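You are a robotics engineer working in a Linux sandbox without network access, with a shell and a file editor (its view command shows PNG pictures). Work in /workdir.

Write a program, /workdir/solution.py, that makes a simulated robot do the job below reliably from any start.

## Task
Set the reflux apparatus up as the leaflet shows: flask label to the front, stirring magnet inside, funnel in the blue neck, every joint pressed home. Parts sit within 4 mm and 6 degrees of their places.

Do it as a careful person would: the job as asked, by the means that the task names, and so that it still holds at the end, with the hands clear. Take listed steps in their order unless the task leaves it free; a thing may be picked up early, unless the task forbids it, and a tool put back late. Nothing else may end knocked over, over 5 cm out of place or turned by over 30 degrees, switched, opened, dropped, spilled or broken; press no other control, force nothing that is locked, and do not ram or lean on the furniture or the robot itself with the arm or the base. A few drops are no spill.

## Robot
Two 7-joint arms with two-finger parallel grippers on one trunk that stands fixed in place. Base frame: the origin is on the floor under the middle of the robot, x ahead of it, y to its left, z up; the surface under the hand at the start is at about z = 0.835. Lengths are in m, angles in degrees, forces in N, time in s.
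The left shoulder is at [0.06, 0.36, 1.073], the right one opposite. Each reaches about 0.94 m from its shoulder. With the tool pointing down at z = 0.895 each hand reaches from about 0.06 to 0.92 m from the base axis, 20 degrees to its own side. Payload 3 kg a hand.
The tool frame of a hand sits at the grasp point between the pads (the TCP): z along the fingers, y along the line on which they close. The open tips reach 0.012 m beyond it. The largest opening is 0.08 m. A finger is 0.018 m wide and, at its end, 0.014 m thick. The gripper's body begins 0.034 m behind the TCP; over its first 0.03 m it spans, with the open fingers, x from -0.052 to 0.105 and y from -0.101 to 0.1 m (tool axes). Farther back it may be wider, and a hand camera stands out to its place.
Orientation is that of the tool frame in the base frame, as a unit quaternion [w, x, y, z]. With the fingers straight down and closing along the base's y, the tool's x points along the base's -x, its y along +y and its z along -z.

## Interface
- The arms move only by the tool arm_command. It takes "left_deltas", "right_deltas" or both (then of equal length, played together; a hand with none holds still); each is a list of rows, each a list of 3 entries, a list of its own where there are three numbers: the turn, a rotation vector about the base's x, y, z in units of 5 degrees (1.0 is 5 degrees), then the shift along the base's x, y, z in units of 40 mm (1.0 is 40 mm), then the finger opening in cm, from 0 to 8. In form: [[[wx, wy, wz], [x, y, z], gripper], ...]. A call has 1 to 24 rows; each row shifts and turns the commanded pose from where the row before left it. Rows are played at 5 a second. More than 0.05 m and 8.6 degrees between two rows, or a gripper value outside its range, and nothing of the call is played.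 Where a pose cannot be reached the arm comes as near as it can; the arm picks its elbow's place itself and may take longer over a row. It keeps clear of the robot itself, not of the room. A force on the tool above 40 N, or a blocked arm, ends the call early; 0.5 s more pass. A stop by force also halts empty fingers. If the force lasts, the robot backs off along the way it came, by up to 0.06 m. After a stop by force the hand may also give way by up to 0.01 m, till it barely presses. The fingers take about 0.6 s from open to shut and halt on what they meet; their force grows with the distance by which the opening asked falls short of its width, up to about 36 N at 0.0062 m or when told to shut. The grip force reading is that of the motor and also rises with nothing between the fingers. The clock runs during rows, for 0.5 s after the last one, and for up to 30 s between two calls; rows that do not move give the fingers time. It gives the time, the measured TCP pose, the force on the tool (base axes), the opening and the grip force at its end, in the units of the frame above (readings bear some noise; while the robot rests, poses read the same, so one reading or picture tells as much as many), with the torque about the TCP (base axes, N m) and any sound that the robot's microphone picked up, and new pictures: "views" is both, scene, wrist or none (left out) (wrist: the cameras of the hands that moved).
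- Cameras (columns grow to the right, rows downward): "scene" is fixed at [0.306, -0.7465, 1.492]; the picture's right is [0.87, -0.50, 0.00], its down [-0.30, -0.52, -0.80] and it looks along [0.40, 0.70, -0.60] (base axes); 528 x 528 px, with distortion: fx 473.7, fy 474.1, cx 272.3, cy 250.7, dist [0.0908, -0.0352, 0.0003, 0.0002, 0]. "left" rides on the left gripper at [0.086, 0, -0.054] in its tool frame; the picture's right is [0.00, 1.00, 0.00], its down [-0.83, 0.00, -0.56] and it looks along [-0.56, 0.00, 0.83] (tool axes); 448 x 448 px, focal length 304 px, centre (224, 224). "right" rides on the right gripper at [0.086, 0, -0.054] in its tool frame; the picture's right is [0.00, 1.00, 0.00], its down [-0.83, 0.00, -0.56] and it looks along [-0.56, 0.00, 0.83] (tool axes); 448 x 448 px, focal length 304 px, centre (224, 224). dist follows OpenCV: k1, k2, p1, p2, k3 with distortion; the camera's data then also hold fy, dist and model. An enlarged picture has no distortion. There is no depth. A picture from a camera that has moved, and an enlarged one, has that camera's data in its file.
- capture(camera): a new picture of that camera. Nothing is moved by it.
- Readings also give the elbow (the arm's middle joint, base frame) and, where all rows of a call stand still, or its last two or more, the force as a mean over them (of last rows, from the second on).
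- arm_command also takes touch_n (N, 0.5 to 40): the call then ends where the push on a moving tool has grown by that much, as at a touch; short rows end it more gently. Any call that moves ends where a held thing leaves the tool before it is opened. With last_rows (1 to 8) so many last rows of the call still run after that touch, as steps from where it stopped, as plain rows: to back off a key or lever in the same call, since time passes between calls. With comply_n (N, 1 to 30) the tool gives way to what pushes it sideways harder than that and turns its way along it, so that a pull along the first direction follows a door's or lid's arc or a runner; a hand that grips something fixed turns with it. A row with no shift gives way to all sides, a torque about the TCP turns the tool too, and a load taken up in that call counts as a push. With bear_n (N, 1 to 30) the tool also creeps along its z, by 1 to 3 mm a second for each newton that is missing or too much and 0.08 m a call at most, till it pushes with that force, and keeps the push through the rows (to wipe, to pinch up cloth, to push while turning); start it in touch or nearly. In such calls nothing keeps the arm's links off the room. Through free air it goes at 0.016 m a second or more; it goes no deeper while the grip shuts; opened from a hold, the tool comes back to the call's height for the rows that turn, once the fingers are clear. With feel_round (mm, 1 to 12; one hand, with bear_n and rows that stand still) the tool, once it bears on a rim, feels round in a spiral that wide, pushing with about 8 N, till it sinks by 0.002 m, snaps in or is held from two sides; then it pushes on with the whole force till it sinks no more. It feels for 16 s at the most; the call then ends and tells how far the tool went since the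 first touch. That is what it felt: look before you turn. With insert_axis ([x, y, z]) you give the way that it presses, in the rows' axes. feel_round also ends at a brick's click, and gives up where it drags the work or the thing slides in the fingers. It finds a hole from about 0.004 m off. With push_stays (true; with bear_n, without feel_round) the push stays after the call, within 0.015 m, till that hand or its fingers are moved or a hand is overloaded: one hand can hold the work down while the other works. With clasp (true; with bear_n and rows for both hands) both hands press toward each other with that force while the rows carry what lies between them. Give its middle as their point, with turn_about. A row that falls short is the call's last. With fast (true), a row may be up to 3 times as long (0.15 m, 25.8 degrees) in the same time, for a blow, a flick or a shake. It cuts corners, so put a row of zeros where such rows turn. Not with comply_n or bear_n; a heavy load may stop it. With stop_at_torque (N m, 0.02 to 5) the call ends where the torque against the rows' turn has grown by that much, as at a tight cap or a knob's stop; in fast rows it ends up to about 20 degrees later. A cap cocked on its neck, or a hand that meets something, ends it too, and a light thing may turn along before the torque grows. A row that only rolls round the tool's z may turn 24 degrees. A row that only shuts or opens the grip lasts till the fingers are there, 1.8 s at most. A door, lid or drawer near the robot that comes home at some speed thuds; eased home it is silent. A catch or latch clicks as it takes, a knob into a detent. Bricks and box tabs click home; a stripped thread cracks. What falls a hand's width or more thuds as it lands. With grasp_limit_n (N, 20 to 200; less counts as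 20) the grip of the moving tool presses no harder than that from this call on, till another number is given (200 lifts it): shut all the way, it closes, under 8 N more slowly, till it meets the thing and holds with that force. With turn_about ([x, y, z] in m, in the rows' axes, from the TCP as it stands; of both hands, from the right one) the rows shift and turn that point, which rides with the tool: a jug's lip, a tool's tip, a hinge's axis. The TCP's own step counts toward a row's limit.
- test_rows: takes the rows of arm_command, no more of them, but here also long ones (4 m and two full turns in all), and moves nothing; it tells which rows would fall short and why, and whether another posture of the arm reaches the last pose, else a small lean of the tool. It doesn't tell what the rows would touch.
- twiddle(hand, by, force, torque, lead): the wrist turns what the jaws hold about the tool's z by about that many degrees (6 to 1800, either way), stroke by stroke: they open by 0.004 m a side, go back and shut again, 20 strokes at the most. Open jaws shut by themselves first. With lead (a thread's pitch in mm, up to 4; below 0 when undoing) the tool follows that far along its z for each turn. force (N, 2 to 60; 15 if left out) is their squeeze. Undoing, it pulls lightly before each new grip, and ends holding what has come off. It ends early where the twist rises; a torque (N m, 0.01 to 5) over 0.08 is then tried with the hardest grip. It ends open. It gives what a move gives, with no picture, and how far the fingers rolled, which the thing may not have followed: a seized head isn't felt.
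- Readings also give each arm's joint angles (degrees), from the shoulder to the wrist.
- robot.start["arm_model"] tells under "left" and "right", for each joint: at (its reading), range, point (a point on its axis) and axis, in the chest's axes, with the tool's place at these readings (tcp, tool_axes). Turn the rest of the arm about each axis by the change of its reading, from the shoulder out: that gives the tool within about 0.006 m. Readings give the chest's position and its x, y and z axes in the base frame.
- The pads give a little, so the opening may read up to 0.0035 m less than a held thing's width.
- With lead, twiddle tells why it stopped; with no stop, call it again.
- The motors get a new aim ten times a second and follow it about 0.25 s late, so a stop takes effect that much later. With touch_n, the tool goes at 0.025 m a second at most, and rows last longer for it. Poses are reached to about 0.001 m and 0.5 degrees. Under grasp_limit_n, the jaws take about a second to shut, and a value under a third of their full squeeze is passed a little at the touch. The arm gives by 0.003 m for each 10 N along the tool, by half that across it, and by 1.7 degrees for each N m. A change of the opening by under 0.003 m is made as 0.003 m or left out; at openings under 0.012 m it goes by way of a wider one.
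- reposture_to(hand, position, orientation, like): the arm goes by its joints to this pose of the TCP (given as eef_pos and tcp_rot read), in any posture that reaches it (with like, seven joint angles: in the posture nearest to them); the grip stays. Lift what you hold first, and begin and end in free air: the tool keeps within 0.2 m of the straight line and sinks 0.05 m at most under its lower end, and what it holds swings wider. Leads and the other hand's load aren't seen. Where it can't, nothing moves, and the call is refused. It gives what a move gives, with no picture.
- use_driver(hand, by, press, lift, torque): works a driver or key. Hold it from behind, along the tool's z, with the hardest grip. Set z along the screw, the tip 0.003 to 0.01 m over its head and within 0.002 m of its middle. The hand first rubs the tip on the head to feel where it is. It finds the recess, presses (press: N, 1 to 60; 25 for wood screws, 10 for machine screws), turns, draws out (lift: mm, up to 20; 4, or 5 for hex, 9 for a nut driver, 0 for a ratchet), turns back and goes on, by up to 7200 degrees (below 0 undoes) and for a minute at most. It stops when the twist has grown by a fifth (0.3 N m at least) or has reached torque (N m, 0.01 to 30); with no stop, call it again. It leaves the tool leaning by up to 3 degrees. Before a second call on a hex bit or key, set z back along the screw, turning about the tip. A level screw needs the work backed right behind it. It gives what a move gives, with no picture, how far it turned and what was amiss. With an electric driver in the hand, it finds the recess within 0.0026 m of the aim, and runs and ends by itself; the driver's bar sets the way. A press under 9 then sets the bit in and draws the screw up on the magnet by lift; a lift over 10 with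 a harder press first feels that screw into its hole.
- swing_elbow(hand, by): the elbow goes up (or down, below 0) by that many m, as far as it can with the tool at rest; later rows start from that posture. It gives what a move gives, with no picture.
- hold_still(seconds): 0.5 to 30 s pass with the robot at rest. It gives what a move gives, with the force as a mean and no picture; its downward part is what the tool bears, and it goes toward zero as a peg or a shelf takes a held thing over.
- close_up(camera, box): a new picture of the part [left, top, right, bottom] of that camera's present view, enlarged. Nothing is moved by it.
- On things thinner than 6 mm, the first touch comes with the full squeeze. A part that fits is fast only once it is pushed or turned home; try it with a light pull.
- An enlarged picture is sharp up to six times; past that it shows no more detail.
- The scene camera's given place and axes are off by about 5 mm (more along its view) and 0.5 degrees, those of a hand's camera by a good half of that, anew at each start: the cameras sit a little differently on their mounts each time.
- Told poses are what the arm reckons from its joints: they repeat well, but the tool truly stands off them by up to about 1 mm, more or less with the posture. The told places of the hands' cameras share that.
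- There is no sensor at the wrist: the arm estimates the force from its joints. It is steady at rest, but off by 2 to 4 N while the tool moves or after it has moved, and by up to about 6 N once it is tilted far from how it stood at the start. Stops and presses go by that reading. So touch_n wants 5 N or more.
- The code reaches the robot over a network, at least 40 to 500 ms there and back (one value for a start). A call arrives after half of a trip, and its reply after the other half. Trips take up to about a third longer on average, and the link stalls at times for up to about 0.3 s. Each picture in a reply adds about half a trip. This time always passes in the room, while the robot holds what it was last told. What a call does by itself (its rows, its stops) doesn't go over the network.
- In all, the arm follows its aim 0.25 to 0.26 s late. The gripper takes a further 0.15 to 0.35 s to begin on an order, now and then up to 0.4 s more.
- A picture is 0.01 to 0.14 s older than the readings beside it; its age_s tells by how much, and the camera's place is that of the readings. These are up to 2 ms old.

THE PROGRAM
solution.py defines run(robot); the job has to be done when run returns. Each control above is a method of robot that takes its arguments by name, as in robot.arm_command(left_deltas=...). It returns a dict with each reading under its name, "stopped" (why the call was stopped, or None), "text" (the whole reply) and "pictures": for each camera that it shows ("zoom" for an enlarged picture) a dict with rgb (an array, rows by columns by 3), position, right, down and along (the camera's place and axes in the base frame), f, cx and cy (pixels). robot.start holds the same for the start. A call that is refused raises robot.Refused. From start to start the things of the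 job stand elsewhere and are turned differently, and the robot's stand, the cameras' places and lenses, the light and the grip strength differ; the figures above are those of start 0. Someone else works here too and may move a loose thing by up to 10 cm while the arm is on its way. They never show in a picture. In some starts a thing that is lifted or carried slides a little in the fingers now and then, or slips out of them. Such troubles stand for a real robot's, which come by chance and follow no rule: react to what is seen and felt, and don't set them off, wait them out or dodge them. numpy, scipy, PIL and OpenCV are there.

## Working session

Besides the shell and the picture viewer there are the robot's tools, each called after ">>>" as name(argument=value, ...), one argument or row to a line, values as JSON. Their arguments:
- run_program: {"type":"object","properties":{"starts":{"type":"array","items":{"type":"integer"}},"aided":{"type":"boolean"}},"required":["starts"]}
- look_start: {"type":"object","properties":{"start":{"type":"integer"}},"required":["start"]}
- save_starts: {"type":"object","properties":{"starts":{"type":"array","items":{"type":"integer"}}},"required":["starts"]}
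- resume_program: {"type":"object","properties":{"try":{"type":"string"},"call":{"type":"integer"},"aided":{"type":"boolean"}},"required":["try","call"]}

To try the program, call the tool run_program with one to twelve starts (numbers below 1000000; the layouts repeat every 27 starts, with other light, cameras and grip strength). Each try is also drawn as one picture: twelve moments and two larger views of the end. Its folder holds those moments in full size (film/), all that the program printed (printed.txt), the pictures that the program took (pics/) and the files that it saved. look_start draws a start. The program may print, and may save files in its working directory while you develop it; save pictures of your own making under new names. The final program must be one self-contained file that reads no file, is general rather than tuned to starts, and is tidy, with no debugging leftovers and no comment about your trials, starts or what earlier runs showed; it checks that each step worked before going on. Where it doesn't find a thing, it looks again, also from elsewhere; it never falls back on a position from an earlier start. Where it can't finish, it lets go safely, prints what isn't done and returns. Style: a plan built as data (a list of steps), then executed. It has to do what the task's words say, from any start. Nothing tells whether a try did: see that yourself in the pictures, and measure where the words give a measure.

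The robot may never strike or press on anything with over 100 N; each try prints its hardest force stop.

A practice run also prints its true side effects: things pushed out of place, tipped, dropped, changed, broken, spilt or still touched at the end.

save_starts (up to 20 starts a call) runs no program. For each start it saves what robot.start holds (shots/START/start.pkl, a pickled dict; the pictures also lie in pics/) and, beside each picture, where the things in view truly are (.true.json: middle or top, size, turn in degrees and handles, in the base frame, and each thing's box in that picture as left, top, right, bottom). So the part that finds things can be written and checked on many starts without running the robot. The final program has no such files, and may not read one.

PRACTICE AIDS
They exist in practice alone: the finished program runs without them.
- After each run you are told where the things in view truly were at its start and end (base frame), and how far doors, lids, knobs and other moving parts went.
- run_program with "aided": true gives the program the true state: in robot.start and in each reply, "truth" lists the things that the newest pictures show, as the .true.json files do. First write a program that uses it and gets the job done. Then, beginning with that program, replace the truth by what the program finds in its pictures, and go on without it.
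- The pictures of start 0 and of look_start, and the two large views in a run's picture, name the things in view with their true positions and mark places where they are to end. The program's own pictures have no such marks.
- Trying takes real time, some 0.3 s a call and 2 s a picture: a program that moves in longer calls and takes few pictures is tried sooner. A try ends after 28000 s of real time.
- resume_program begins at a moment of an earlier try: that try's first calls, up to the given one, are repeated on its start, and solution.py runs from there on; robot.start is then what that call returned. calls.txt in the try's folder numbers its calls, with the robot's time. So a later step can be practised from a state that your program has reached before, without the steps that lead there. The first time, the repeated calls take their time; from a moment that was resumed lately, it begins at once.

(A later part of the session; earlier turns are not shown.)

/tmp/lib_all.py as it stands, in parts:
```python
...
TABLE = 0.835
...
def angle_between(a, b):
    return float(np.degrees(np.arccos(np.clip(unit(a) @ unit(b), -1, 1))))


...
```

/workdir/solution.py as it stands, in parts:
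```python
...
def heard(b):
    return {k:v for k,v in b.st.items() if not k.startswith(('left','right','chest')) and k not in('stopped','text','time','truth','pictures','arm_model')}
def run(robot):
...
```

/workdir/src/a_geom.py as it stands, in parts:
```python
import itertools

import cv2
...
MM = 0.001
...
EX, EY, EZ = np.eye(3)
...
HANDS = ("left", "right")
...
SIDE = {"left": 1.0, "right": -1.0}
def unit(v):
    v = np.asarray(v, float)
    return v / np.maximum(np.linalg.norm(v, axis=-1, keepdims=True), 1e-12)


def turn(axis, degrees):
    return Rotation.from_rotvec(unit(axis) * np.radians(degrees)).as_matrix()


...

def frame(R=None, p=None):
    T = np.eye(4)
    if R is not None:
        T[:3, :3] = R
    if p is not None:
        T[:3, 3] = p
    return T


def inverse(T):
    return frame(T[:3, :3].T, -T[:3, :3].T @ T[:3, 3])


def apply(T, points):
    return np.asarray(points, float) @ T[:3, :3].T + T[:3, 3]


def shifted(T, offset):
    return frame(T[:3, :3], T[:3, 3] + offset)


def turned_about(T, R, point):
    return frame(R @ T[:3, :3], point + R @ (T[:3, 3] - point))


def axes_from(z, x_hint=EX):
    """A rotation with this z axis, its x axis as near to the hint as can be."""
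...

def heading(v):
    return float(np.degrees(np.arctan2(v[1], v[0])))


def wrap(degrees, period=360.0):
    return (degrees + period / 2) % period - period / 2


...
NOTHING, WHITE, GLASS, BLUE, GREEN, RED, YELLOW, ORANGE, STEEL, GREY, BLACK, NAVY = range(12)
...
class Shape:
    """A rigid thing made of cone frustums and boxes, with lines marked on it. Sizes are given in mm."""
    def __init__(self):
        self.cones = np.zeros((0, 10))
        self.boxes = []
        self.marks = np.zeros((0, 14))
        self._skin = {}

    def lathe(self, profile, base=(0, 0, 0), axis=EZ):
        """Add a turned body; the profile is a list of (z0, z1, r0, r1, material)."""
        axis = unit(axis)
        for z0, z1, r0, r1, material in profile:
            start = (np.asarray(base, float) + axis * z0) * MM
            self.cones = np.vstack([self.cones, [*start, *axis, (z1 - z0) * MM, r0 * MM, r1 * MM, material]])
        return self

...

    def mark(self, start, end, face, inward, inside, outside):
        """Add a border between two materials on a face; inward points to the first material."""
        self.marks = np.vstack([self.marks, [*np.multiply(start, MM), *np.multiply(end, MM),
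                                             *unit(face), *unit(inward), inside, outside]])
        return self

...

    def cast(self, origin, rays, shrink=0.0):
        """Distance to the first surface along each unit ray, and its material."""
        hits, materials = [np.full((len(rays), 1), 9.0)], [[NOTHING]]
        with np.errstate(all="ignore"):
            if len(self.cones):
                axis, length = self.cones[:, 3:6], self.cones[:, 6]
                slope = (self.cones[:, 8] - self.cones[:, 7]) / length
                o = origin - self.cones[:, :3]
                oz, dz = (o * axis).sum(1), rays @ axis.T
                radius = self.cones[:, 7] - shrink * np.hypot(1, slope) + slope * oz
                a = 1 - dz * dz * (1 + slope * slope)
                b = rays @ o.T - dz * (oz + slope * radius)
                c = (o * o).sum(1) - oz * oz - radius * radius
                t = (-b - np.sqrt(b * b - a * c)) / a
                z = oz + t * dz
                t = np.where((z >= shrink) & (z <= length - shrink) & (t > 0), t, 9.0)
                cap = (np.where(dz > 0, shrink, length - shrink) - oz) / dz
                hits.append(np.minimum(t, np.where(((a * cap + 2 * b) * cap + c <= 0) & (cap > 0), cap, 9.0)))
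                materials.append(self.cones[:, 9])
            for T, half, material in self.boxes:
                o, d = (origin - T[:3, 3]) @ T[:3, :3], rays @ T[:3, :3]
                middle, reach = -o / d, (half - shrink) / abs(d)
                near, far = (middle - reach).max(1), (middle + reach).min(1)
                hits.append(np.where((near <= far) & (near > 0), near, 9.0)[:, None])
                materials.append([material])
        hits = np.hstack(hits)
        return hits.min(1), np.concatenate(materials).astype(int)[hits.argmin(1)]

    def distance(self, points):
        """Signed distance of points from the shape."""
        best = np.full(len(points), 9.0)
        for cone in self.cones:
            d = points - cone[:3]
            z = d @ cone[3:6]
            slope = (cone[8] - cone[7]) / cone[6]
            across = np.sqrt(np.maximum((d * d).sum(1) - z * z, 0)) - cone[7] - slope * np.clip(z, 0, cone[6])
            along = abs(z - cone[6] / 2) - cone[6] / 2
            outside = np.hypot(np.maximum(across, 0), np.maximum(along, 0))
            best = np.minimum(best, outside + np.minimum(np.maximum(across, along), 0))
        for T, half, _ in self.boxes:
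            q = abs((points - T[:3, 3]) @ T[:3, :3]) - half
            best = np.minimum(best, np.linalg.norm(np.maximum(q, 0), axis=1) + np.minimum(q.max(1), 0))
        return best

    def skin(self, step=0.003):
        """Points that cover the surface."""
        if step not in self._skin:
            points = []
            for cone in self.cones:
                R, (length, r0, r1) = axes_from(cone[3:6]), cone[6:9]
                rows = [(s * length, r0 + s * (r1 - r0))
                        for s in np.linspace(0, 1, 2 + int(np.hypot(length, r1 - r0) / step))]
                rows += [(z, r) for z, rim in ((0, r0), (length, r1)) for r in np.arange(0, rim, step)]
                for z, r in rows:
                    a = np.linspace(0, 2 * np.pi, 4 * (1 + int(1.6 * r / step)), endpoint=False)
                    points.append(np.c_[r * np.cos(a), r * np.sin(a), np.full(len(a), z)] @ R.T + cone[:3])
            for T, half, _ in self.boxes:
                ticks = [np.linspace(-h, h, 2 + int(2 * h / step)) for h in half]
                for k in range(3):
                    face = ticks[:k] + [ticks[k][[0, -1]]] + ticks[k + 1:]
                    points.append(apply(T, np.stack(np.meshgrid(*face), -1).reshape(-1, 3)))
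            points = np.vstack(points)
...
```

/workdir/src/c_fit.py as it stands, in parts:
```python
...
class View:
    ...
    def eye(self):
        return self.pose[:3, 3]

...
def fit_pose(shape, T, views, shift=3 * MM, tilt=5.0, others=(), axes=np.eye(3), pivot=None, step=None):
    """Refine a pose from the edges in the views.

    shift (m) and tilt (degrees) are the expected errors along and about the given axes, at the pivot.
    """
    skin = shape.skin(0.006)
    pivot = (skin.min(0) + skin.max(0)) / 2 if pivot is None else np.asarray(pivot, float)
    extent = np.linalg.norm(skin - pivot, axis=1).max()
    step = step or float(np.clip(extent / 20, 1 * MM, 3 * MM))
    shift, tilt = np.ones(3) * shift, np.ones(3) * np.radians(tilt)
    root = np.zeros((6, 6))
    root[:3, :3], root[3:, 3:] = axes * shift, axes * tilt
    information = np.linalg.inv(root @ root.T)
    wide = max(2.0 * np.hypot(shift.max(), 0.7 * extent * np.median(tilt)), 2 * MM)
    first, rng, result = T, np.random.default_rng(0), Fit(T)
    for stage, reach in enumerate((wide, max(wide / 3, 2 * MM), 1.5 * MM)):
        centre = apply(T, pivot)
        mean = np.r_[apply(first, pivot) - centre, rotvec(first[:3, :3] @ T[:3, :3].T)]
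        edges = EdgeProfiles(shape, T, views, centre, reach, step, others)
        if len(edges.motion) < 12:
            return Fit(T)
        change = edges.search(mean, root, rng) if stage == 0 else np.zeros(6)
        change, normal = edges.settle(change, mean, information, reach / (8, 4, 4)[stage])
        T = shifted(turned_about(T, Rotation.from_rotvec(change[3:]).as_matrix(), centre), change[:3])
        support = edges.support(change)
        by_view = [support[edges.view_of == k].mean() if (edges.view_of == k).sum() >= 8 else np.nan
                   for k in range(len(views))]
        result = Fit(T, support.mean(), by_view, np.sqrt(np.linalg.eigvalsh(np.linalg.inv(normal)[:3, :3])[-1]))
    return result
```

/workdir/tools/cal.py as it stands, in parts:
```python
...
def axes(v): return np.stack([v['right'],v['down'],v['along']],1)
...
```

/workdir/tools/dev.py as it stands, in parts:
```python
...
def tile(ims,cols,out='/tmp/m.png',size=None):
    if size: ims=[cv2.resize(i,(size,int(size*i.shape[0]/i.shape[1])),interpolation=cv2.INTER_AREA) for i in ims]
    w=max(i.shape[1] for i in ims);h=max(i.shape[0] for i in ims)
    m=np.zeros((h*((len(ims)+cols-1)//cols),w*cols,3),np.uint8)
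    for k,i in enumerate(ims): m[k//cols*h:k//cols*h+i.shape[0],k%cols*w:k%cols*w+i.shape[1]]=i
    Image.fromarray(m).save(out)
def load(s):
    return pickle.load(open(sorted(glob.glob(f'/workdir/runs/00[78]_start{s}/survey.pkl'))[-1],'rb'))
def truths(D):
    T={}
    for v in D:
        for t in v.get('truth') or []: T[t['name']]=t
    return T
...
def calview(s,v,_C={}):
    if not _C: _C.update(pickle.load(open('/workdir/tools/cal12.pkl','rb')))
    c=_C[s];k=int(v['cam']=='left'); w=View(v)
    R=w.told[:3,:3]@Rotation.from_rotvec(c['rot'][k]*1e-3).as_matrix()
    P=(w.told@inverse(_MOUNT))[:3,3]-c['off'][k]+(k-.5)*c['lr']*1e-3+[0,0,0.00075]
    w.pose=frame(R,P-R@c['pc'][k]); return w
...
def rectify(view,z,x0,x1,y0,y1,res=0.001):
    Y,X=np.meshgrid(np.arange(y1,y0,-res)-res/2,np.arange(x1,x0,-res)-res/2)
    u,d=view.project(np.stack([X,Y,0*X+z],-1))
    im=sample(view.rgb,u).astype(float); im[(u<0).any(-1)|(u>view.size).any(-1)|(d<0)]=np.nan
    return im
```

```bash
cd /workdir; python3 - <<'E'
s=open('src/a_geom.py').read()
s=s.replace('''        self.marks = np.zeros((0, 14))
        self._skin = {}
''','''        self.marks = np.zeros((0, 14))
        self.hollow = None
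        self._skin = {}
''')
s=s.replace('''    def mark(self, start''','''    def bore(self, profile, base=(0, 0, 0)):
        """Hollow out a turned body. It counts for distances, not for what is seen."""
        self.hollow = (self.hollow or Shape()).lathe([(*row, NOTHING) for row in profile], base)
        return self

    def mark(self, start''')
s=s.replace('''    def cast(self, origin''','''    def border(self, corners, inside, outside, face=EZ):
        for start, end in zip(corners, np.roll(corners, -1, 0)):
            self.mark(start, end, face, np.mean(corners, 0) - (start + end) / 2, inside, outside)
        return self

    def cast(self, origin''')
s=s.replace('''        best = np.full(len(points), 9.0)
        for cone in self.cones:
            d = points - cone[:3]
            z = d @ cone[3:6]
            slope = (cone[8] - cone[7]) / cone[6]
            across = np.sqrt(np.maximum((d * d).sum(1) - z * z, 0)) - cone[7] - slope * np.clip(z, 0, cone[6])
            along = abs(z - cone[6] / 2) - cone[6] / 2
            outside = np.hypot(np.maximum(across, 0), np.maximum(along, 0))
            best = np.minimum(best, outside + np.minimum(np.maximum(across, along), 0))
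''','''        best, line = np.full(len(points), 9.0), None
        for cone in self.cones:
            axis, (length, r0, r1) = cone[3:6], cone[6:9]
            if line is None or axis @ line[3:6] < 0.999 or np.linalg.norm(np.cross(cone[:3] - line[:3], axis)) > 1e-6:
                line, d = cone, points - cone[:3]
                height = d @ axis
                radial = np.sqrt(np.maximum(np.einsum("ij,ij->i", d, d) - height * height, 0))
            z = height - (cone[:3] - line[:3]) @ axis
            across = radial - r0 - (r1 - r0) / length * np.clip(z, 0, length)
            along = abs(z - length / 2) - length / 2
            outside = np.sqrt(np.maximum(across, 0) ** 2 + np.maximum(along, 0) ** 2)
            best = np.minimum(best, np.where(outside > 0, outside, across))
''')
s=s.replace('''np.minimum(q.max(1), 0))
        return best
''','''np.minimum(q.max(1), 0))
        return np.maximum(best, -self.hollow.distance(points)) if self.hollow else best

    @functools.cached_property
    def bounds(self):
        """The low and the high corner of a box round the shape."""
        corners = [apply(T, half * sign) for T, half, _ in self.boxes for sign in itertools.product((1, -1), repeat=3)]
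        for cone, sign in itertools.product(self.cones, (1, -1)):
            spread = sign * np.sqrt(np.maximum(1 - cone[3:6] ** 2, 0))
            corners += [cone[:3] + cone[7] * spread, cone[:3] + cone[6] * cone[3:6] + cone[8] * spread]
        return np.min(corners, 0), np.max(corners, 0)

    @property
    def middle(self):
        return (self.bounds[0] + self.bounds[1]) / 2

    @property
    def extent(self):
        return float(np.linalg.norm(self.bounds[1] - self.bounds[0]) / 2)
''')
s=s.replace("import itertools\n","import functools\nimport itertools\n")
s=s.replace('''def turn(axis, degrees):
    return Rotation.from_rotvec(unit(axis) * np.radians(degrees)).as_matrix()
''','''def dot(a, b):
    return (a * b).sum(-1)


def turn(axis, degrees):
    """The rotation matrix, or a stack of them for an array of angles."""
    cross = np.cross(np.eye(3), unit(axis))
    angle = np.radians(np.asarray(degrees, float))[..., None, None]
    return np.eye(3) + np.sin(angle) * cross + (1 - np.cos(angle)) * (cross @ cross)
''')
s=s.replace('''def frame(R=None, p=None):
    T = np.eye(4)
    if R is not None:
        T[:3, :3] = R
    if p is not None:
        T[:3, 3] = p
    return T


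def inverse(T):
    return frame(T[:3, :3].T, -T[:3, :3].T @ T[:3, 3])


def apply(T, points):
    return np.asarray(points, float) @ T[:3, :3].T + T[:3, 3]


def shifted(T, offset):
    return frame(T[:3, :3], T[:3, 3] + offset)
''','''def frame(R=np.eye(3), p=np.zeros(3)):
    """A 4 x 4 frame, or a stack of them."""
    R, p = np.asarray(R, float), np.asarray(p, float)
    T = np.zeros(np.broadcast_shapes(R.shape[:-2], p.shape[:-1]) + (4, 4))
    T[..., :3, :3], T[..., :3, 3], T[..., 3, 3] = R, p, 1.0
    return T


def inverse(T):
    R = np.swapaxes(T[..., :3, :3], -1, -2)
    return frame(R, -(R @ T[..., :3, 3:])[..., 0])


def apply(T, points):
    """Points of a frame in its parent's axes; for a stack of frames, one set for each."""
    points = np.asarray(points, float)
    moved = points @ np.swapaxes(T[..., :3, :3], -1, -2)
    return moved + (T[..., :3, 3] if points.ndim == 1 else T[..., None, :3, 3])


def shifted(T, offset):
    return frame(T[..., :3, :3], T[..., :3, 3] + offset)


def backed(T, distance):
    """A tool frame drawn back along its fingers."""
    return shifted(T, -distance * T[..., :3, 2])
''')
s=s.replace('''    return frame(R @ T[:3, :3], point + R @ (T[:3, 3] - point))
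''','''    return frame(R, point - R @ point) @ T
''')
s=s.replace('''def heading(v):''','''def angle_about(axis, a, b):
    """The turn (degrees) about a unit axis that takes the direction a toward b."""
    return np.degrees(np.arctan2(dot(np.cross(a, b), axis), dot(a, b) - dot(a, axis) * dot(b, axis)))


def heading(v):''')
open('src/a_geom.py','w').write(s)
s=open('src/c_fit.py').read()
s=s.replace('''    skin = shape.skin(0.006)
    pivot = (skin.min(0) + skin.max(0)) / 2 if pivot is None else np.asarray(pivot, float)
    extent = np.linalg.norm(skin - pivot, axis=1).max()
''','''    pivot = shape.middle if pivot is None else np.asarray(pivot, float)
    extent = shape.extent + np.linalg.norm(pivot - shape.middle)
''')
open('src/c_fit.py','w').write(s)
E
cat > src/e_arm.py <<'E'


# ---------------------------------------------------------------- kinematics

SWIVELS = np.array([-45.0, -20.0, 0.0, 15.0, 35.0, 55.0, 75.0, 95.0, 115.0])


class Arm:
    """Forward and inverse kinematics of one arm, from the model that the robot tells."""

    def __init__(self, start, hand):
        model, self.hand = start["arm_model"][hand], hand
        chest = frame(np.transpose(start["chest axes"]), start["chest position"])
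        self.low, self.high = np.transpose(model["range"])
        self.points, self.axes = apply(chest, model["point"]), unit(model["axis"]) @ chest[:3, :3].T
        self.tool = chest @ frame(axes_from(model["tool_axes"][2], np.array(model["tool_axes"][0])), model["tcp"])
        links = self.links(-np.array(model["at"]))
        self.points = np.array([apply(link, point) for link, point in zip(links, self.points)])
        self.axes = np.array([link[:3, :3] @ axis for link, axis in zip(links, self.axes)])
        self.tool = links[6] @ self.tool
        self.shoulder, self.elbow, self.wrist = self.points[[0, 3, 4]]
        self.head = apply(inverse(self.tool), self.points[6])
        self.offset = np.linalg.norm(self.points[6] - self.wrist)

    def links(self, q):
        """How each link has moved from where it is with all joints at zero."""
        links, T = [], np.eye(4)
        for k in range(7):
            R = turn(self.axes[k], q[..., k])
            T = T @ frame(R, self.points[k] - R @ self.points[k])
            links.append(T)
        return links

    def pose(self, q):
        return self.links(q)[6] @ self.tool

    def balls(self, q):
        """Centres and radii of balls that cover the upper arm, the forearm and the wrist."""
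        links = self.links(q)
        up, side = unit(self.wrist - self.shoulder), self.axes[5]
        out = unit(self.points[6] - self.wrist)
        groups = [(2, [self.shoulder + up * 0.14, self.shoulder + up * 0.25, self.elbow], [0.085, 0.085, 0.095]),
                  (4, [self.wrist - up * 0.28, self.wrist - up * 0.19], [0.075, 0.08]),
                  (4, [self.wrist - up * d + side * s for d in (0.1, 0.0) for s in (-0.06, 0.06)], [0.06] * 4),
                  (5, [self.wrist, self.wrist + out * 0.085 + up * 0.03, self.wrist + out * 0.088 - up * 0.04],
                   [0.06, 0.06, 0.052])]
        return (np.concatenate([apply(links[k], centres) for k, centres, _ in groups], -2),
                np.concatenate([radii for _, _, radii in groups]))

    def postures(self, T, swivels=SWIVELS):
        """Joint angles for tool poses, one set for each swivel of the elbow; NaN where there is none."""
        T = T[..., None, :, :]
        head, z, normal = apply(T, self.head), T[..., :3, 2], self.axes[3]
        upper, fore, fore_axis = self.shoulder - self.elbow, self.wrist - self.elbow, unit(self.wrist - self.shoulder)
        a, b, opened = np.linalg.norm(upper), np.linalg.norm(fore), angle_about(normal, fore, upper) % 360
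        swivel = np.radians(swivels)[..., None]
        wrist = head - self.offset * unit(head - self.shoulder) + 0 * swivel
        for _ in range(10):
            span = np.linalg.norm(wrist - self.shoulder, axis=-1)
            bend = (a * a + b * b - span * span) / (2 * a * b)
            q4 = opened - np.degrees(np.arccos(np.clip(bend, -1, 1)))
            R4 = turn(normal, q4)
            chord, way = unit(R4 @ fore - upper), unit(wrist - self.shoulder)
            bulge, level = np.cross(chord, normal), unit(np.cross(EZ, way))
            crest = np.cos(swivel) * np.cross(way, level) + np.sin(swivel) * SIDE[self.hand] * level
            forearm = R4 @ fore_axis
            forearm = dot(forearm, chord)[..., None] * way + dot(forearm, bulge)[..., None] * crest
            step = head - self.offset * unit(forearm - dot(forearm, z)[..., None] * z) - wrist
            wrist = wrist + 0.9 * step
        R3 = (np.stack([way, crest, np.cross(way, crest)], -1)
              @ np.stack([chord, bulge, np.cross(chord, bulge)], -2))
        lean = R3 @ fore_axis
        q1 = wrap(angle_about(self.axes[0], np.cross(self.axes[1], fore_axis), lean))
        q1 = np.where(abs(q1) > 110, wrap(q1 + 180), q1)
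        rest = turn(self.axes[0], -q1) @ R3
        q2 = angle_about(self.axes[1], fore_axis, rest @ fore_axis)
        q3 = angle_about(self.axes[2], normal, turn(self.axes[1], -q2) @ rest @ normal)
        rest = np.swapaxes(R3 @ R4, -1, -2) @ T[..., :3, :3] @ self.tool[:3, :3].T
        q5 = angle_about(self.axes[4], np.cross(self.axes[5], self.axes[6]), rest @ self.axes[6])
        rest = turn(self.axes[4], -q5) @ rest
        q6 = angle_about(self.axes[5], self.axes[6], rest @ self.axes[6])
        q7 = angle_about(self.axes[6], self.axes[5], turn(self.axes[5], -q6) @ rest @ self.axes[5])
        q, middle = np.stack([q1, q2, q3, q4, q5, q6, q7], -1), (self.low + self.high) / 2
        q = middle + wrap(q - middle)
        good = (abs(bend) < 1) & (np.linalg.norm(step, axis=-1) < 2 * MM)
        return np.where(good[..., None], q, np.nan)

    def strain(self, q):
        """How awkward postures are: 0 at ease, about 1 near a joint's end, infinite past it."""
        low = np.maximum(self.low, [-164, -99, -164, 34, -164, 5, -209])
        margin = np.minimum(q - low, self.high - q)
        strain = (np.maximum(1 - margin / [30, 20, 30, 22, 25, 30, 25], 0) ** 2).sum(-1)
        return np.where((margin > 4).all(-1), strain, np.inf)

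    def nudge(self, q, point, goals):
        """Postures near the given ones that bring a point of the tool to the goals, whichever way the tool turns."""
        weights = np.array([1.0, 1.0, 1.0, 1.0, 0.15, 0.15, 0.05])
        for _ in range(5):
            links = self.links(q)
            at = apply(links[6] @ self.tool, point)
            J = np.stack([np.cross(link[..., :3, :3] @ axis, at - apply(link, centre))
                          for link, axis, centre in zip(links, self.axes, self.points)], -1)
            pull = np.linalg.solve((J * weights) @ np.swapaxes(J, -1, -2) + 1e-3 * np.eye(3), (goals - at)[..., None])
            q = np.clip(q + np.degrees(weights * (np.swapaxes(J, -1, -2) @ pull)[..., 0]), self.low + 4, self.high - 4)
            q[..., 3] = np.maximum(q[..., 3], 34)
        return q
E
cat > /tmp/t.py <<'E'
exec(open('/workdir/tools/dev.py').read())
st=pickle.load(open('shots/0/start.pkl','rb'))
rng=np.random.default_rng(0)
for h in HANDS:
    A=Arm(st,h); print(A.points,A.axes,A.head)
    q=np.array(st[h+'_joint angles']);T=A.pose(q);print(T[:3,3],st[h+'_eef_pos'],q)
    print(A.postures(T))
    Q=rng.uniform([-60,-30,-60,35,-160,10,-200],[60,80,60,150,160,175,110],(3000,7));T=A.pose(Q)
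    t=time.time();P=A.postures(T);print(time.time()-t)
    E=A.pose(P);err=np.linalg.norm(E[...,:3,3]-T[:,None,:3,3],axis=-1);rot=abs(E[...,:3,:3]-T[:,None,:3,:3]).max((-1,-2))
    print(np.nanmax(err),np.nanmax(rot),np.isfinite(err).mean(),np.isfinite(A.strain(P)).any(1).mean())
    bad=~np.isfinite(A.strain(P)).any(1); print(Q[bad][:8])
E
python3 /tmp/t.py
```

```text
[[ 0.06   0.36   1.073]
 [ 0.06   0.36   1.073]
 [ 0.06   0.36   1.389]
 [ 0.143  0.36   1.389]
 [ 0.06   0.36   1.773]
 [ 0.06   0.36   1.773]
 [-0.028  0.36   1.88 ]] [[ 0.  0. -1.]
 [ 0.  1.  0.]
 [ 0.  0. -1.]
 [ 0.  1. -0.]
 [-0.  0. -1.]
 [-0.  1.  0.]
 [-0.  0. -1.]] [ 0.  -0.  -0.1]
[0.509 0.24  1.098] [0.5093, 0.24, 1.0991] [  6.7 -15.5   7.7 131.3   2.3  64.2  13.2]
[[ -54.701  -45.078   70.329  144.348   47.706   64.325  -17.034]
 [ -33.093  -24.642   50.193  148.038   24.322   51.076   -1.416]
 [  14.956  -16.584    0.003  149.428    0.025   47.271   15.026]
 [  54.591  -21.45   -41.451  148.615  -18.549   49.433   27.592]
 [-101.4     36.32   114.473  145.88   -39.374   58.153   41.64 ]
 [ -90.942   54.106  107.162  142.926  -54.804   71.219   51.604]
 [ -84.155   72.598  106.24   140.567  -66.528   86.567   58.251]
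 [ -77.924   91.095  108.683  138.931  -76.316  103.076   62.472]
 [ -70.563  109.208  113.987  138.046  -85.547  120.166   64.657]]
0.2329261302947998
0.11877851713929079 0.0005482323993331595 0.7562592592592593 0.8966666666666666
[[  -5.959   57.596  -32.323   40.982  -30.543   42.755 -171.867]
 [   9.64     2.857   20.639   57.944  141.476   70.243 -167.296]
 [  38.725   15.692   39.576   36.145  -43.185   22.974    2.311]
 [ -27.138   47.292   53.256   49.584  116.729   19.812  -81.961]
 [  -4.757   25.822   34.76    45.666   25.203   42.544   50.522]
 [   4.969  -17.612  -11.166   35.035   78.202  150.56  -156.931]
 [ -51.281  -28.032    9.596   56.978  152.171   27.734  -59.852]
 [   2.38    16.939  -55.126   57.313  142.408   36.824   64.136]]
[[ 0.06  -0.36   1.073]
 [ 0.06  -0.36   1.073]
 [ 0.06  -0.36   1.389]
 [ 0.142 -0.36   1.389]
 [ 0.06  -0.36   1.773]
 [ 0.06  -0.36   1.773]
 [-0.028 -0.36   1.88 ]] [[ 0.  0.  1.]
 [-0.  1. -0.]
 [-0. -0.  1.]
 [-0.  1. -0.]
 [-0.  0.  1.]
 [-0.  1.  0.]
 [-0. -0.  1.]] [ 0.   0.  -0.1]
[ 0.589 -0.168  1.172] [0.5883, -0.1671, 1.1721] [ 15.3  -0.1   4.7 103.7   0.   76.4  20.1]
[[-68.073 -41.268  78.083 121.923  42.274  73.623  -8.029]
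 [-55.221 -19.035  71.963 125.028  20.444  62.614   6.143]
 [ 20.027  -5.616  -0.017 126.069  -0.009  59.547  20.112]
 [-90.611  14.77  112.954 125.465 -15.521  61.298  30.734]
 [-75.61   32.346 102.471 123.269 -34.162  68.466  43.138]
 [-68.822  50.203 102.63  120.582 -49.668  79.559  52.606]
 [-62.988  67.743 106.461 118.201 -62.718  92.977  59.296]
 [-56.444  84.649 112.805 116.461 -74.446 107.683  63.631]
 [-48.085 100.553 121.74  115.559 -86.037 123.054  65.744]]
0.22256207466125488
0.11845689180866738 0.00020401097486008601 0.7619259259259259 0.9003333333333333
[[  55.292    1.579   20.705   43.36    73.776   42.581 -148.408]
 [  24.428   16.752   29.985   65.508  140.103   22.692 -170.224]
 [  55.244   49.629   -6.3     63.398   83.188   18.337 -150.738]
 [  44.144   39.184    2.933   49.2     47.71    36.549   67.819]
 [   6.247   26.273    4.007   52.351    3.968   16.723 -105.723]
 [ -36.685   16.647  -44.628   66.827 -110.321   33.714  -69.372]
 [ -20.506   71.729  -59.414   57.34   127.742   12.096  -95.71 ]
 [  53.656   31.565  -29.678   65.687 -125.963   40.481   25.512]]
```

```bash
cd /workdir; python3 - <<'E'
s=open('src/e_arm.py').read()
a=s.index('    def postures(');b=s.index('    def nudge(')
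s=s[:a]+'''    def postures(self, T, keep=6):
        """For each of a stack of tool poses, a few different joint postures and their strains, the easiest first."""
        up, normal = unit(self.wrist - self.shoulder), self.axes[3]
        upper, fore = self.elbow - self.shoulder, self.wrist - self.elbow
        a, b = np.linalg.norm(upper), np.linalg.norm(fore)
        q7 = np.arange(self.low[6] + 6, self.high[6] - 5, 5.0)
        back = inverse(self.tool) @ np.stack([inverse(self.links(np.r_[np.zeros(6), angle])[6]) for angle in q7]
                                             ) if not hasattr(self, "back") else self.back
        self.back = back
        reach = apply(T, apply(back, self.wrist)) - self.shoulder
        pin = (back[:, :3, :3] @ self.axes[5]) @ np.swapaxes(T[:, :3, :3], 1, 2)
        span, way = np.linalg.norm(reach, axis=-1), unit(reach)
        with np.errstate(all="ignore"):
            at_shoulder = np.arccos((a * a + span * span - b * b) / (2 * a * span))
            at_wrist = np.arccos((b * b + span * span - a * a) / (2 * b * span))
            upper_lean = at_shoulder - np.radians(angle_between(upper, up))
            fore_lean = np.radians(angle_between(fore, up)) - at_wrist
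            first = unit(pin - dot(pin, way)[..., None] * way)
            cos = -dot(pin, way) / (np.tan(fore_lean) * dot(pin, first))
            sin = np.sqrt(1 - cos * cos)
        crest = np.stack([cos[..., None] * first + sign * sin[..., None] * np.cross(way, first) for sign in (1, -1)], 2)
        level = unit(np.cross(EZ, way))[:, :, None] * SIDE[self.hand]
        swivel = np.degrees(np.arctan2(dot(crest, level), crest[..., 2] / np.hypot(way[..., :1], way[..., 1:2])))
        n, k, branch = np.nonzero((swivel > -50) & (swivel < 120))
        crest, swivel, way, pin = crest[n, k, branch], swivel[n, k, branch], way[n, k], pin[n, k]
        arm, forearm = (np.cos(lean[n, k])[:, None] * way + np.sin(lean[n, k])[:, None] * crest
                        for lean in (upper_lean, fore_lean))
        hinge, sense = np.cross(crest, way), self.axes @ up
        q1 = angle_about(self.axes[0], np.cross(normal, up), arm)
        q1 = np.where(abs(q1) > 110, wrap(q1 + 180), q1)
        axle = turn(self.axes[0], q1) @ normal
        q = np.stack([q1, angle_about(axle, up, arm), angle_about(sense[2] * arm, axle, -hinge),
                      angle_about(-hinge, arm, forearm), angle_about(sense[4] * forearm, -hinge, pin),
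                      angle_about(pin, forearm, T[n, :3, 2]), q7[k]], -1)
        strain = self.strain(q) + 0.5 * ((swivel - 12) / 80) ** 2
        family = np.clip((swivel + 50) // 34, 0, 4).astype(int) * 2 + (abs(q[:, 4]) > 90)
        order = np.argsort(-strain)
        best, strains = np.zeros((len(T), 10, 7)), np.full((len(T), 10), np.inf)
        best[n[order], family[order]], strains[n[order], family[order]] = q[order], strain[order]
        order = np.argsort(strains, 1)[:, :keep]
        return np.take_along_axis(best, order[..., None], 1), np.take_along_axis(strains, order, 1)

    def strain(self, q):
        """How awkward postures are: 0 at ease, about 1 near a joint's end, infinite past it."""
        margin = np.minimum(q - self.low, self.high - q)
        strain = (np.maximum(1 - margin / [30, 20, 30, 22, 30, 25, 25], 0) ** 2).sum(-1)
        return np.where((margin > 4).all(-1), strain, np.inf)

'''+s[b:]
s=s.replace('''        back = inverse(self.tool) @ np.stack([inverse(self.links(np.r_[np.zeros(6), angle])[6]) for angle in q7]
                                             ) if not hasattr(self, "back") else self.back
        self.back = back
''','''        back = inverse(self.pose(np.outer(q7, np.eye(7)[6])))
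''')
s=s.replace('''        self.head = apply(inverse(self.tool), self.points[6])
        self.offset = np.linalg.norm(self.points[6] - self.wrist)
''','''        self.low[3] = 34.0
''').replace('''SWIVELS = np.array([-45.0, -20.0, 0.0, 15.0, 35.0, 55.0, 75.0, 95.0, 115.0])


''','').replace('''            q[..., 3] = np.maximum(q[..., 3], 34)
''','')
s=s.replace('''        out = unit(self.points[6] - self.wrist)
''','''        out = np.cross(up, side)
''').replace('''self.wrist + out * 0.085 + up * 0.03, self.wrist + out * 0.088 - up * 0.04]''','''self.wrist + out * 0.085 + up * 0.03, self.wrist + out * 0.088 - up * 0.035]''')
open('src/e_arm.py','w').write(s)
E
cat > /tmp/t.py <<'E'
exec(open('/workdir/tools/dev.py').read())
st=pickle.load(open('shots/0/start.pkl','rb'))
rng=np.random.default_rng(0)
for h in HANDS:
    A=Arm(st,h)
    q=np.array(st[h+'_joint angles']);T=A.pose(q);print(T[:3,3],st[h+'_eef_pos'],q)
    print(*A.postures(T[None]))
    Q=rng.uniform([-60,-30,-60,40,-158,-28,-200],[60,80,60,150,158,150,110],(3000,7));T=A.pose(Q)
    t=time.time();P,S=A.postures(T);print(time.time()-t);ok=np.isfinite(S)
    E=A.pose(P);err=np.linalg.norm(E[...,:3,3]-T[:,None,:3,3],axis=-1);rot=abs(E[...,:3,:3]-T[:,None,:3,:3]).max((-1,-2))
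    print(err[ok].max(),rot[ok].max(),ok.mean(),ok.any(1).mean())
    print(Q[~ok.any(1)][:4]); print(A.balls(q)[0][-3:])
E
python3 /tmp/t.py
```

```text
[0.509 0.24  1.098] [0.5093, 0.24, 1.0991] [  6.7 -15.5   7.7 131.3   2.3  64.2  13.2]
[[[  25.16    46.651  151.506  -40.733   20.421  -96.028 -173.   ]
  [  56.712   19.954  128.572  -77.627 -164.517   89.746    7.   ]
  [  12.364   44.815 -173.007  -40.547   -4.916  -94.94  -163.   ]
  [ -23.119   18.588 -133.593  -77.677  166.676   89.396   22.   ]
  [  -4.179   53.954 -118.854  -41.39   -46.037 -100.671 -148.   ]
  [ -41.775   34.348 -100.959  -77.     146.282   94.765   32.   ]]] [[inf inf inf inf inf inf]]
0.23735594749450684Traceback (most recent call last):
  File "/tmp/t.py", line 11, in <module>
    print(err[ok].max(),rot[ok].max(),ok.mean(),ok.any(1).mean())
          ~~~~~~~~~~~^^
    return umr_maximum(a, axis, None, out, keepdims, initial, where)
ValueError: zero-size array to reduction operation maximum which has no identity
```

```bash
cd /workdir; sed -i 's/upper_lean = at_shoulder - np/upper_lean = at_shoulder + np/; s/fore_lean = np.radians(angle_between(fore, up)) - at_wrist/fore_lean = -at_wrist - np.radians(angle_between(fore, up))/; s/-hinge/hinge/g' src/e_arm.py; python3 /tmp/t.py
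```

```text
[0.509 0.24  1.098] [0.5093, 0.24, 1.0991] [  6.7 -15.5   7.7 131.3   2.3  64.2  13.2]
[[[  44.284  -17.361  -27.151  131.174   -8.628   64.732   22.   ]
  [-108.345   25.439  129.024  130.497  -21.094   67.721   32.   ]
  [ -32.963  -21.729   43.711  130.821   16.23    66.239    2.   ]
  [ -81.464   52.768  114.331  127.559  -46.783   83.838   52.   ]
  [ -62.144   87.664  120.388  124.179  -69.657  113.341   67.   ]
  [ -18.772   19.455   42.927   94.459  166.206  -71.657 -153.   ]]] [[0.001 0.009 0.068 0.159 0.782   inf]]
0.2772181034088135
0.0004617188659960605 0.0004080449940428721 0.7376666666666667 0.9986666666666667
[[  48.802  -28.531   12.446   50.705  117.711  142.924 -189.412]
 [   8.515  -23.129    7.022   42.02   -22.628   45.921 -173.513]
 [ -12.579  -29.939    4.96    51.585   -0.31    27.073 -109.96 ]
 [  32.447  -29.06    10.529   47.584   79.512   77.799  -78.738]]
[[0.424 0.26  1.305]
 [0.506 0.241 1.275]
 [0.51  0.24  1.34 ]]
[ 0.589 -0.168  1.172] [0.5883, -0.1671, 1.1721] [ 15.3  -0.1   4.7 103.7   0.   76.4  20.1]
[[[ -68.107    9.275   92.826  103.535   -9.508   77.098   27.   ]
  [ -65.882   16.177   94.229  103.21   -16.474   78.492   32.   ]
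  [ 105.37    17.881  -94.639  103.111   18.166   78.946    7.   ]
  [ -55.315   48.617  104.405  100.244  -46.746   93.789   52.   ]
  [ -44.611   72.609  116.629   97.815  -67.447  112.524   62.   ]
  [  17.666   47.819    8.009   31.318  173.959 -101.091 -158.   ]]] [[0.    0.004 0.087 0.172 0.484   inf]]
0.21850132942199707
0.00025786442630536293 0.000418849991845216 0.7402222222222222 0.9996666666666667
[[  -0.327  -28.066    8.704   41.29    18.658  -10.947 -162.6  ]]
[[ 0.506 -0.198  1.379]
 [ 0.586 -0.169  1.349]
 [ 0.589 -0.168  1.414]]
```

```bash
cd /workdir; sed -i 's|strain = self.strain(q) + 0.5 \* ((swivel - 12) / 80) \*\* 2|strain = self.strain(q) + 0.4 * ((swivel - 10) / 80) ** 2 + 0.15 * (q[:, 2] / 100) ** 2|' src/e_arm.py; cat > /tmp/t2.py <<'E'
exec(open('/workdir/tools/dev.py').read())
ims=[]
for s in (7,2):
    D=load(s);V=[calview(s,v) for v in D if v['tag']=='survey'];T=truths(D)
    o=np.array(T['stem thermometer']['centre'][:2])-[0.151,0.591];print(o,T.get('leaflet'),T.get('bench balance'))
    a=np.nanmedian([rectify(v,TABLE,o[0]-0.15,o[0]+0.55,o[1]-0.4,o[1]+0.95,0.001) for v in V],0)
    a=np.nan_to_num(a).astype(np.uint8)
    for x in range(50,700,100): a[x,::4]=(0,255,255); cv2.putText(a,str(550-x),(2,x-2),0,.4,(0,255,255))
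    for y in range(50,1350,100): a[::4,y]=(0,255,255); cv2.putText(a,str(950-y),(y+2,10),0,.4,(0,255,255))
    ims.append(a)
tile(ims,1,'/tmp/m2.png')
for s in range(12):
    T=truths(load(s));o=np.array(T['stem thermometer']['centre'][:2])-[0.151,0.591];l=T['leaflet'];print(s,l['centre'][:2]-o,l['centre'][2],l['yaw'],l['size'],l['tilt'])
E
python3 /tmp/t2.py 2>&1 | grep -v Warn
```

```text
[ 0.625 -0.29 ] {'name': 'leaflet', 'centre': [1.009, -0.23, 0.968], 'size': [0.42, 0.193, 0.265], 'yaw': -90.0, 'tilt': 0, 'foot_top_z': [0.835, 1.1]} {'name': 'bench balance', 'centre': [0.83, 0.605, 0.918], 'size': [0.29, 0.3, 0.166], 'yaw': -90.0, 'tilt': 0, 'foot_top_z': [0.835, 1.001]}
[ 0.625 -0.44 ] {'name': 'leaflet', 'centre': [0.964, -0.323, 0.968], 'size': [0.42, 0.193, 0.265], 'yaw': -92.0, 'tilt': 0, 'foot_top_z': [0.835, 1.1]} {'name': 'bench balance', 'centre': [0.83, 0.455, 0.918], 'size': [0.29, 0.3, 0.166], 'yaw': -90.0, 'tilt': 0, 'foot_top_z': [0.835, 1.001]}
0 [0.396 0.069] 0.968 -93.0 [0.42, 0.193, 0.265] 0
1 [0.389 0.06 ] 0.968 -90.0 [0.42, 0.193, 0.265] 0
2 [0.339 0.117] 0.968 -92.0 [0.42, 0.193, 0.265] 0
3 [0.379 0.112] 0.968 -83.0 [0.42, 0.193, 0.265] 0
4 [0.397 0.099] 0.968 -90.0 [0.42, 0.193, 0.265] 0
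5 [0.364 0.046] 0.968 -87.0 [0.42, 0.193, 0.265] 0
6 [0.391 0.074] 0.968 -89.0 [0.42, 0.193, 0.265] 0
7 [0.384 0.06 ] 0.968 -90.0 [0.42, 0.193, 0.265] 0
8 [0.368 0.175] 0.968 -94.0 [0.42, 0.193, 0.265] 0
9 [0.404 0.067] 0.968 -91.0 [0.42, 0.193, 0.265] 0
10 [0.398 0.148] 0.968 -90.0 [0.42, 0.193, 0.265] 0
11 [0.402 0.064] 0.968 -91.0 [0.42, 0.193, 0.265] 0
```

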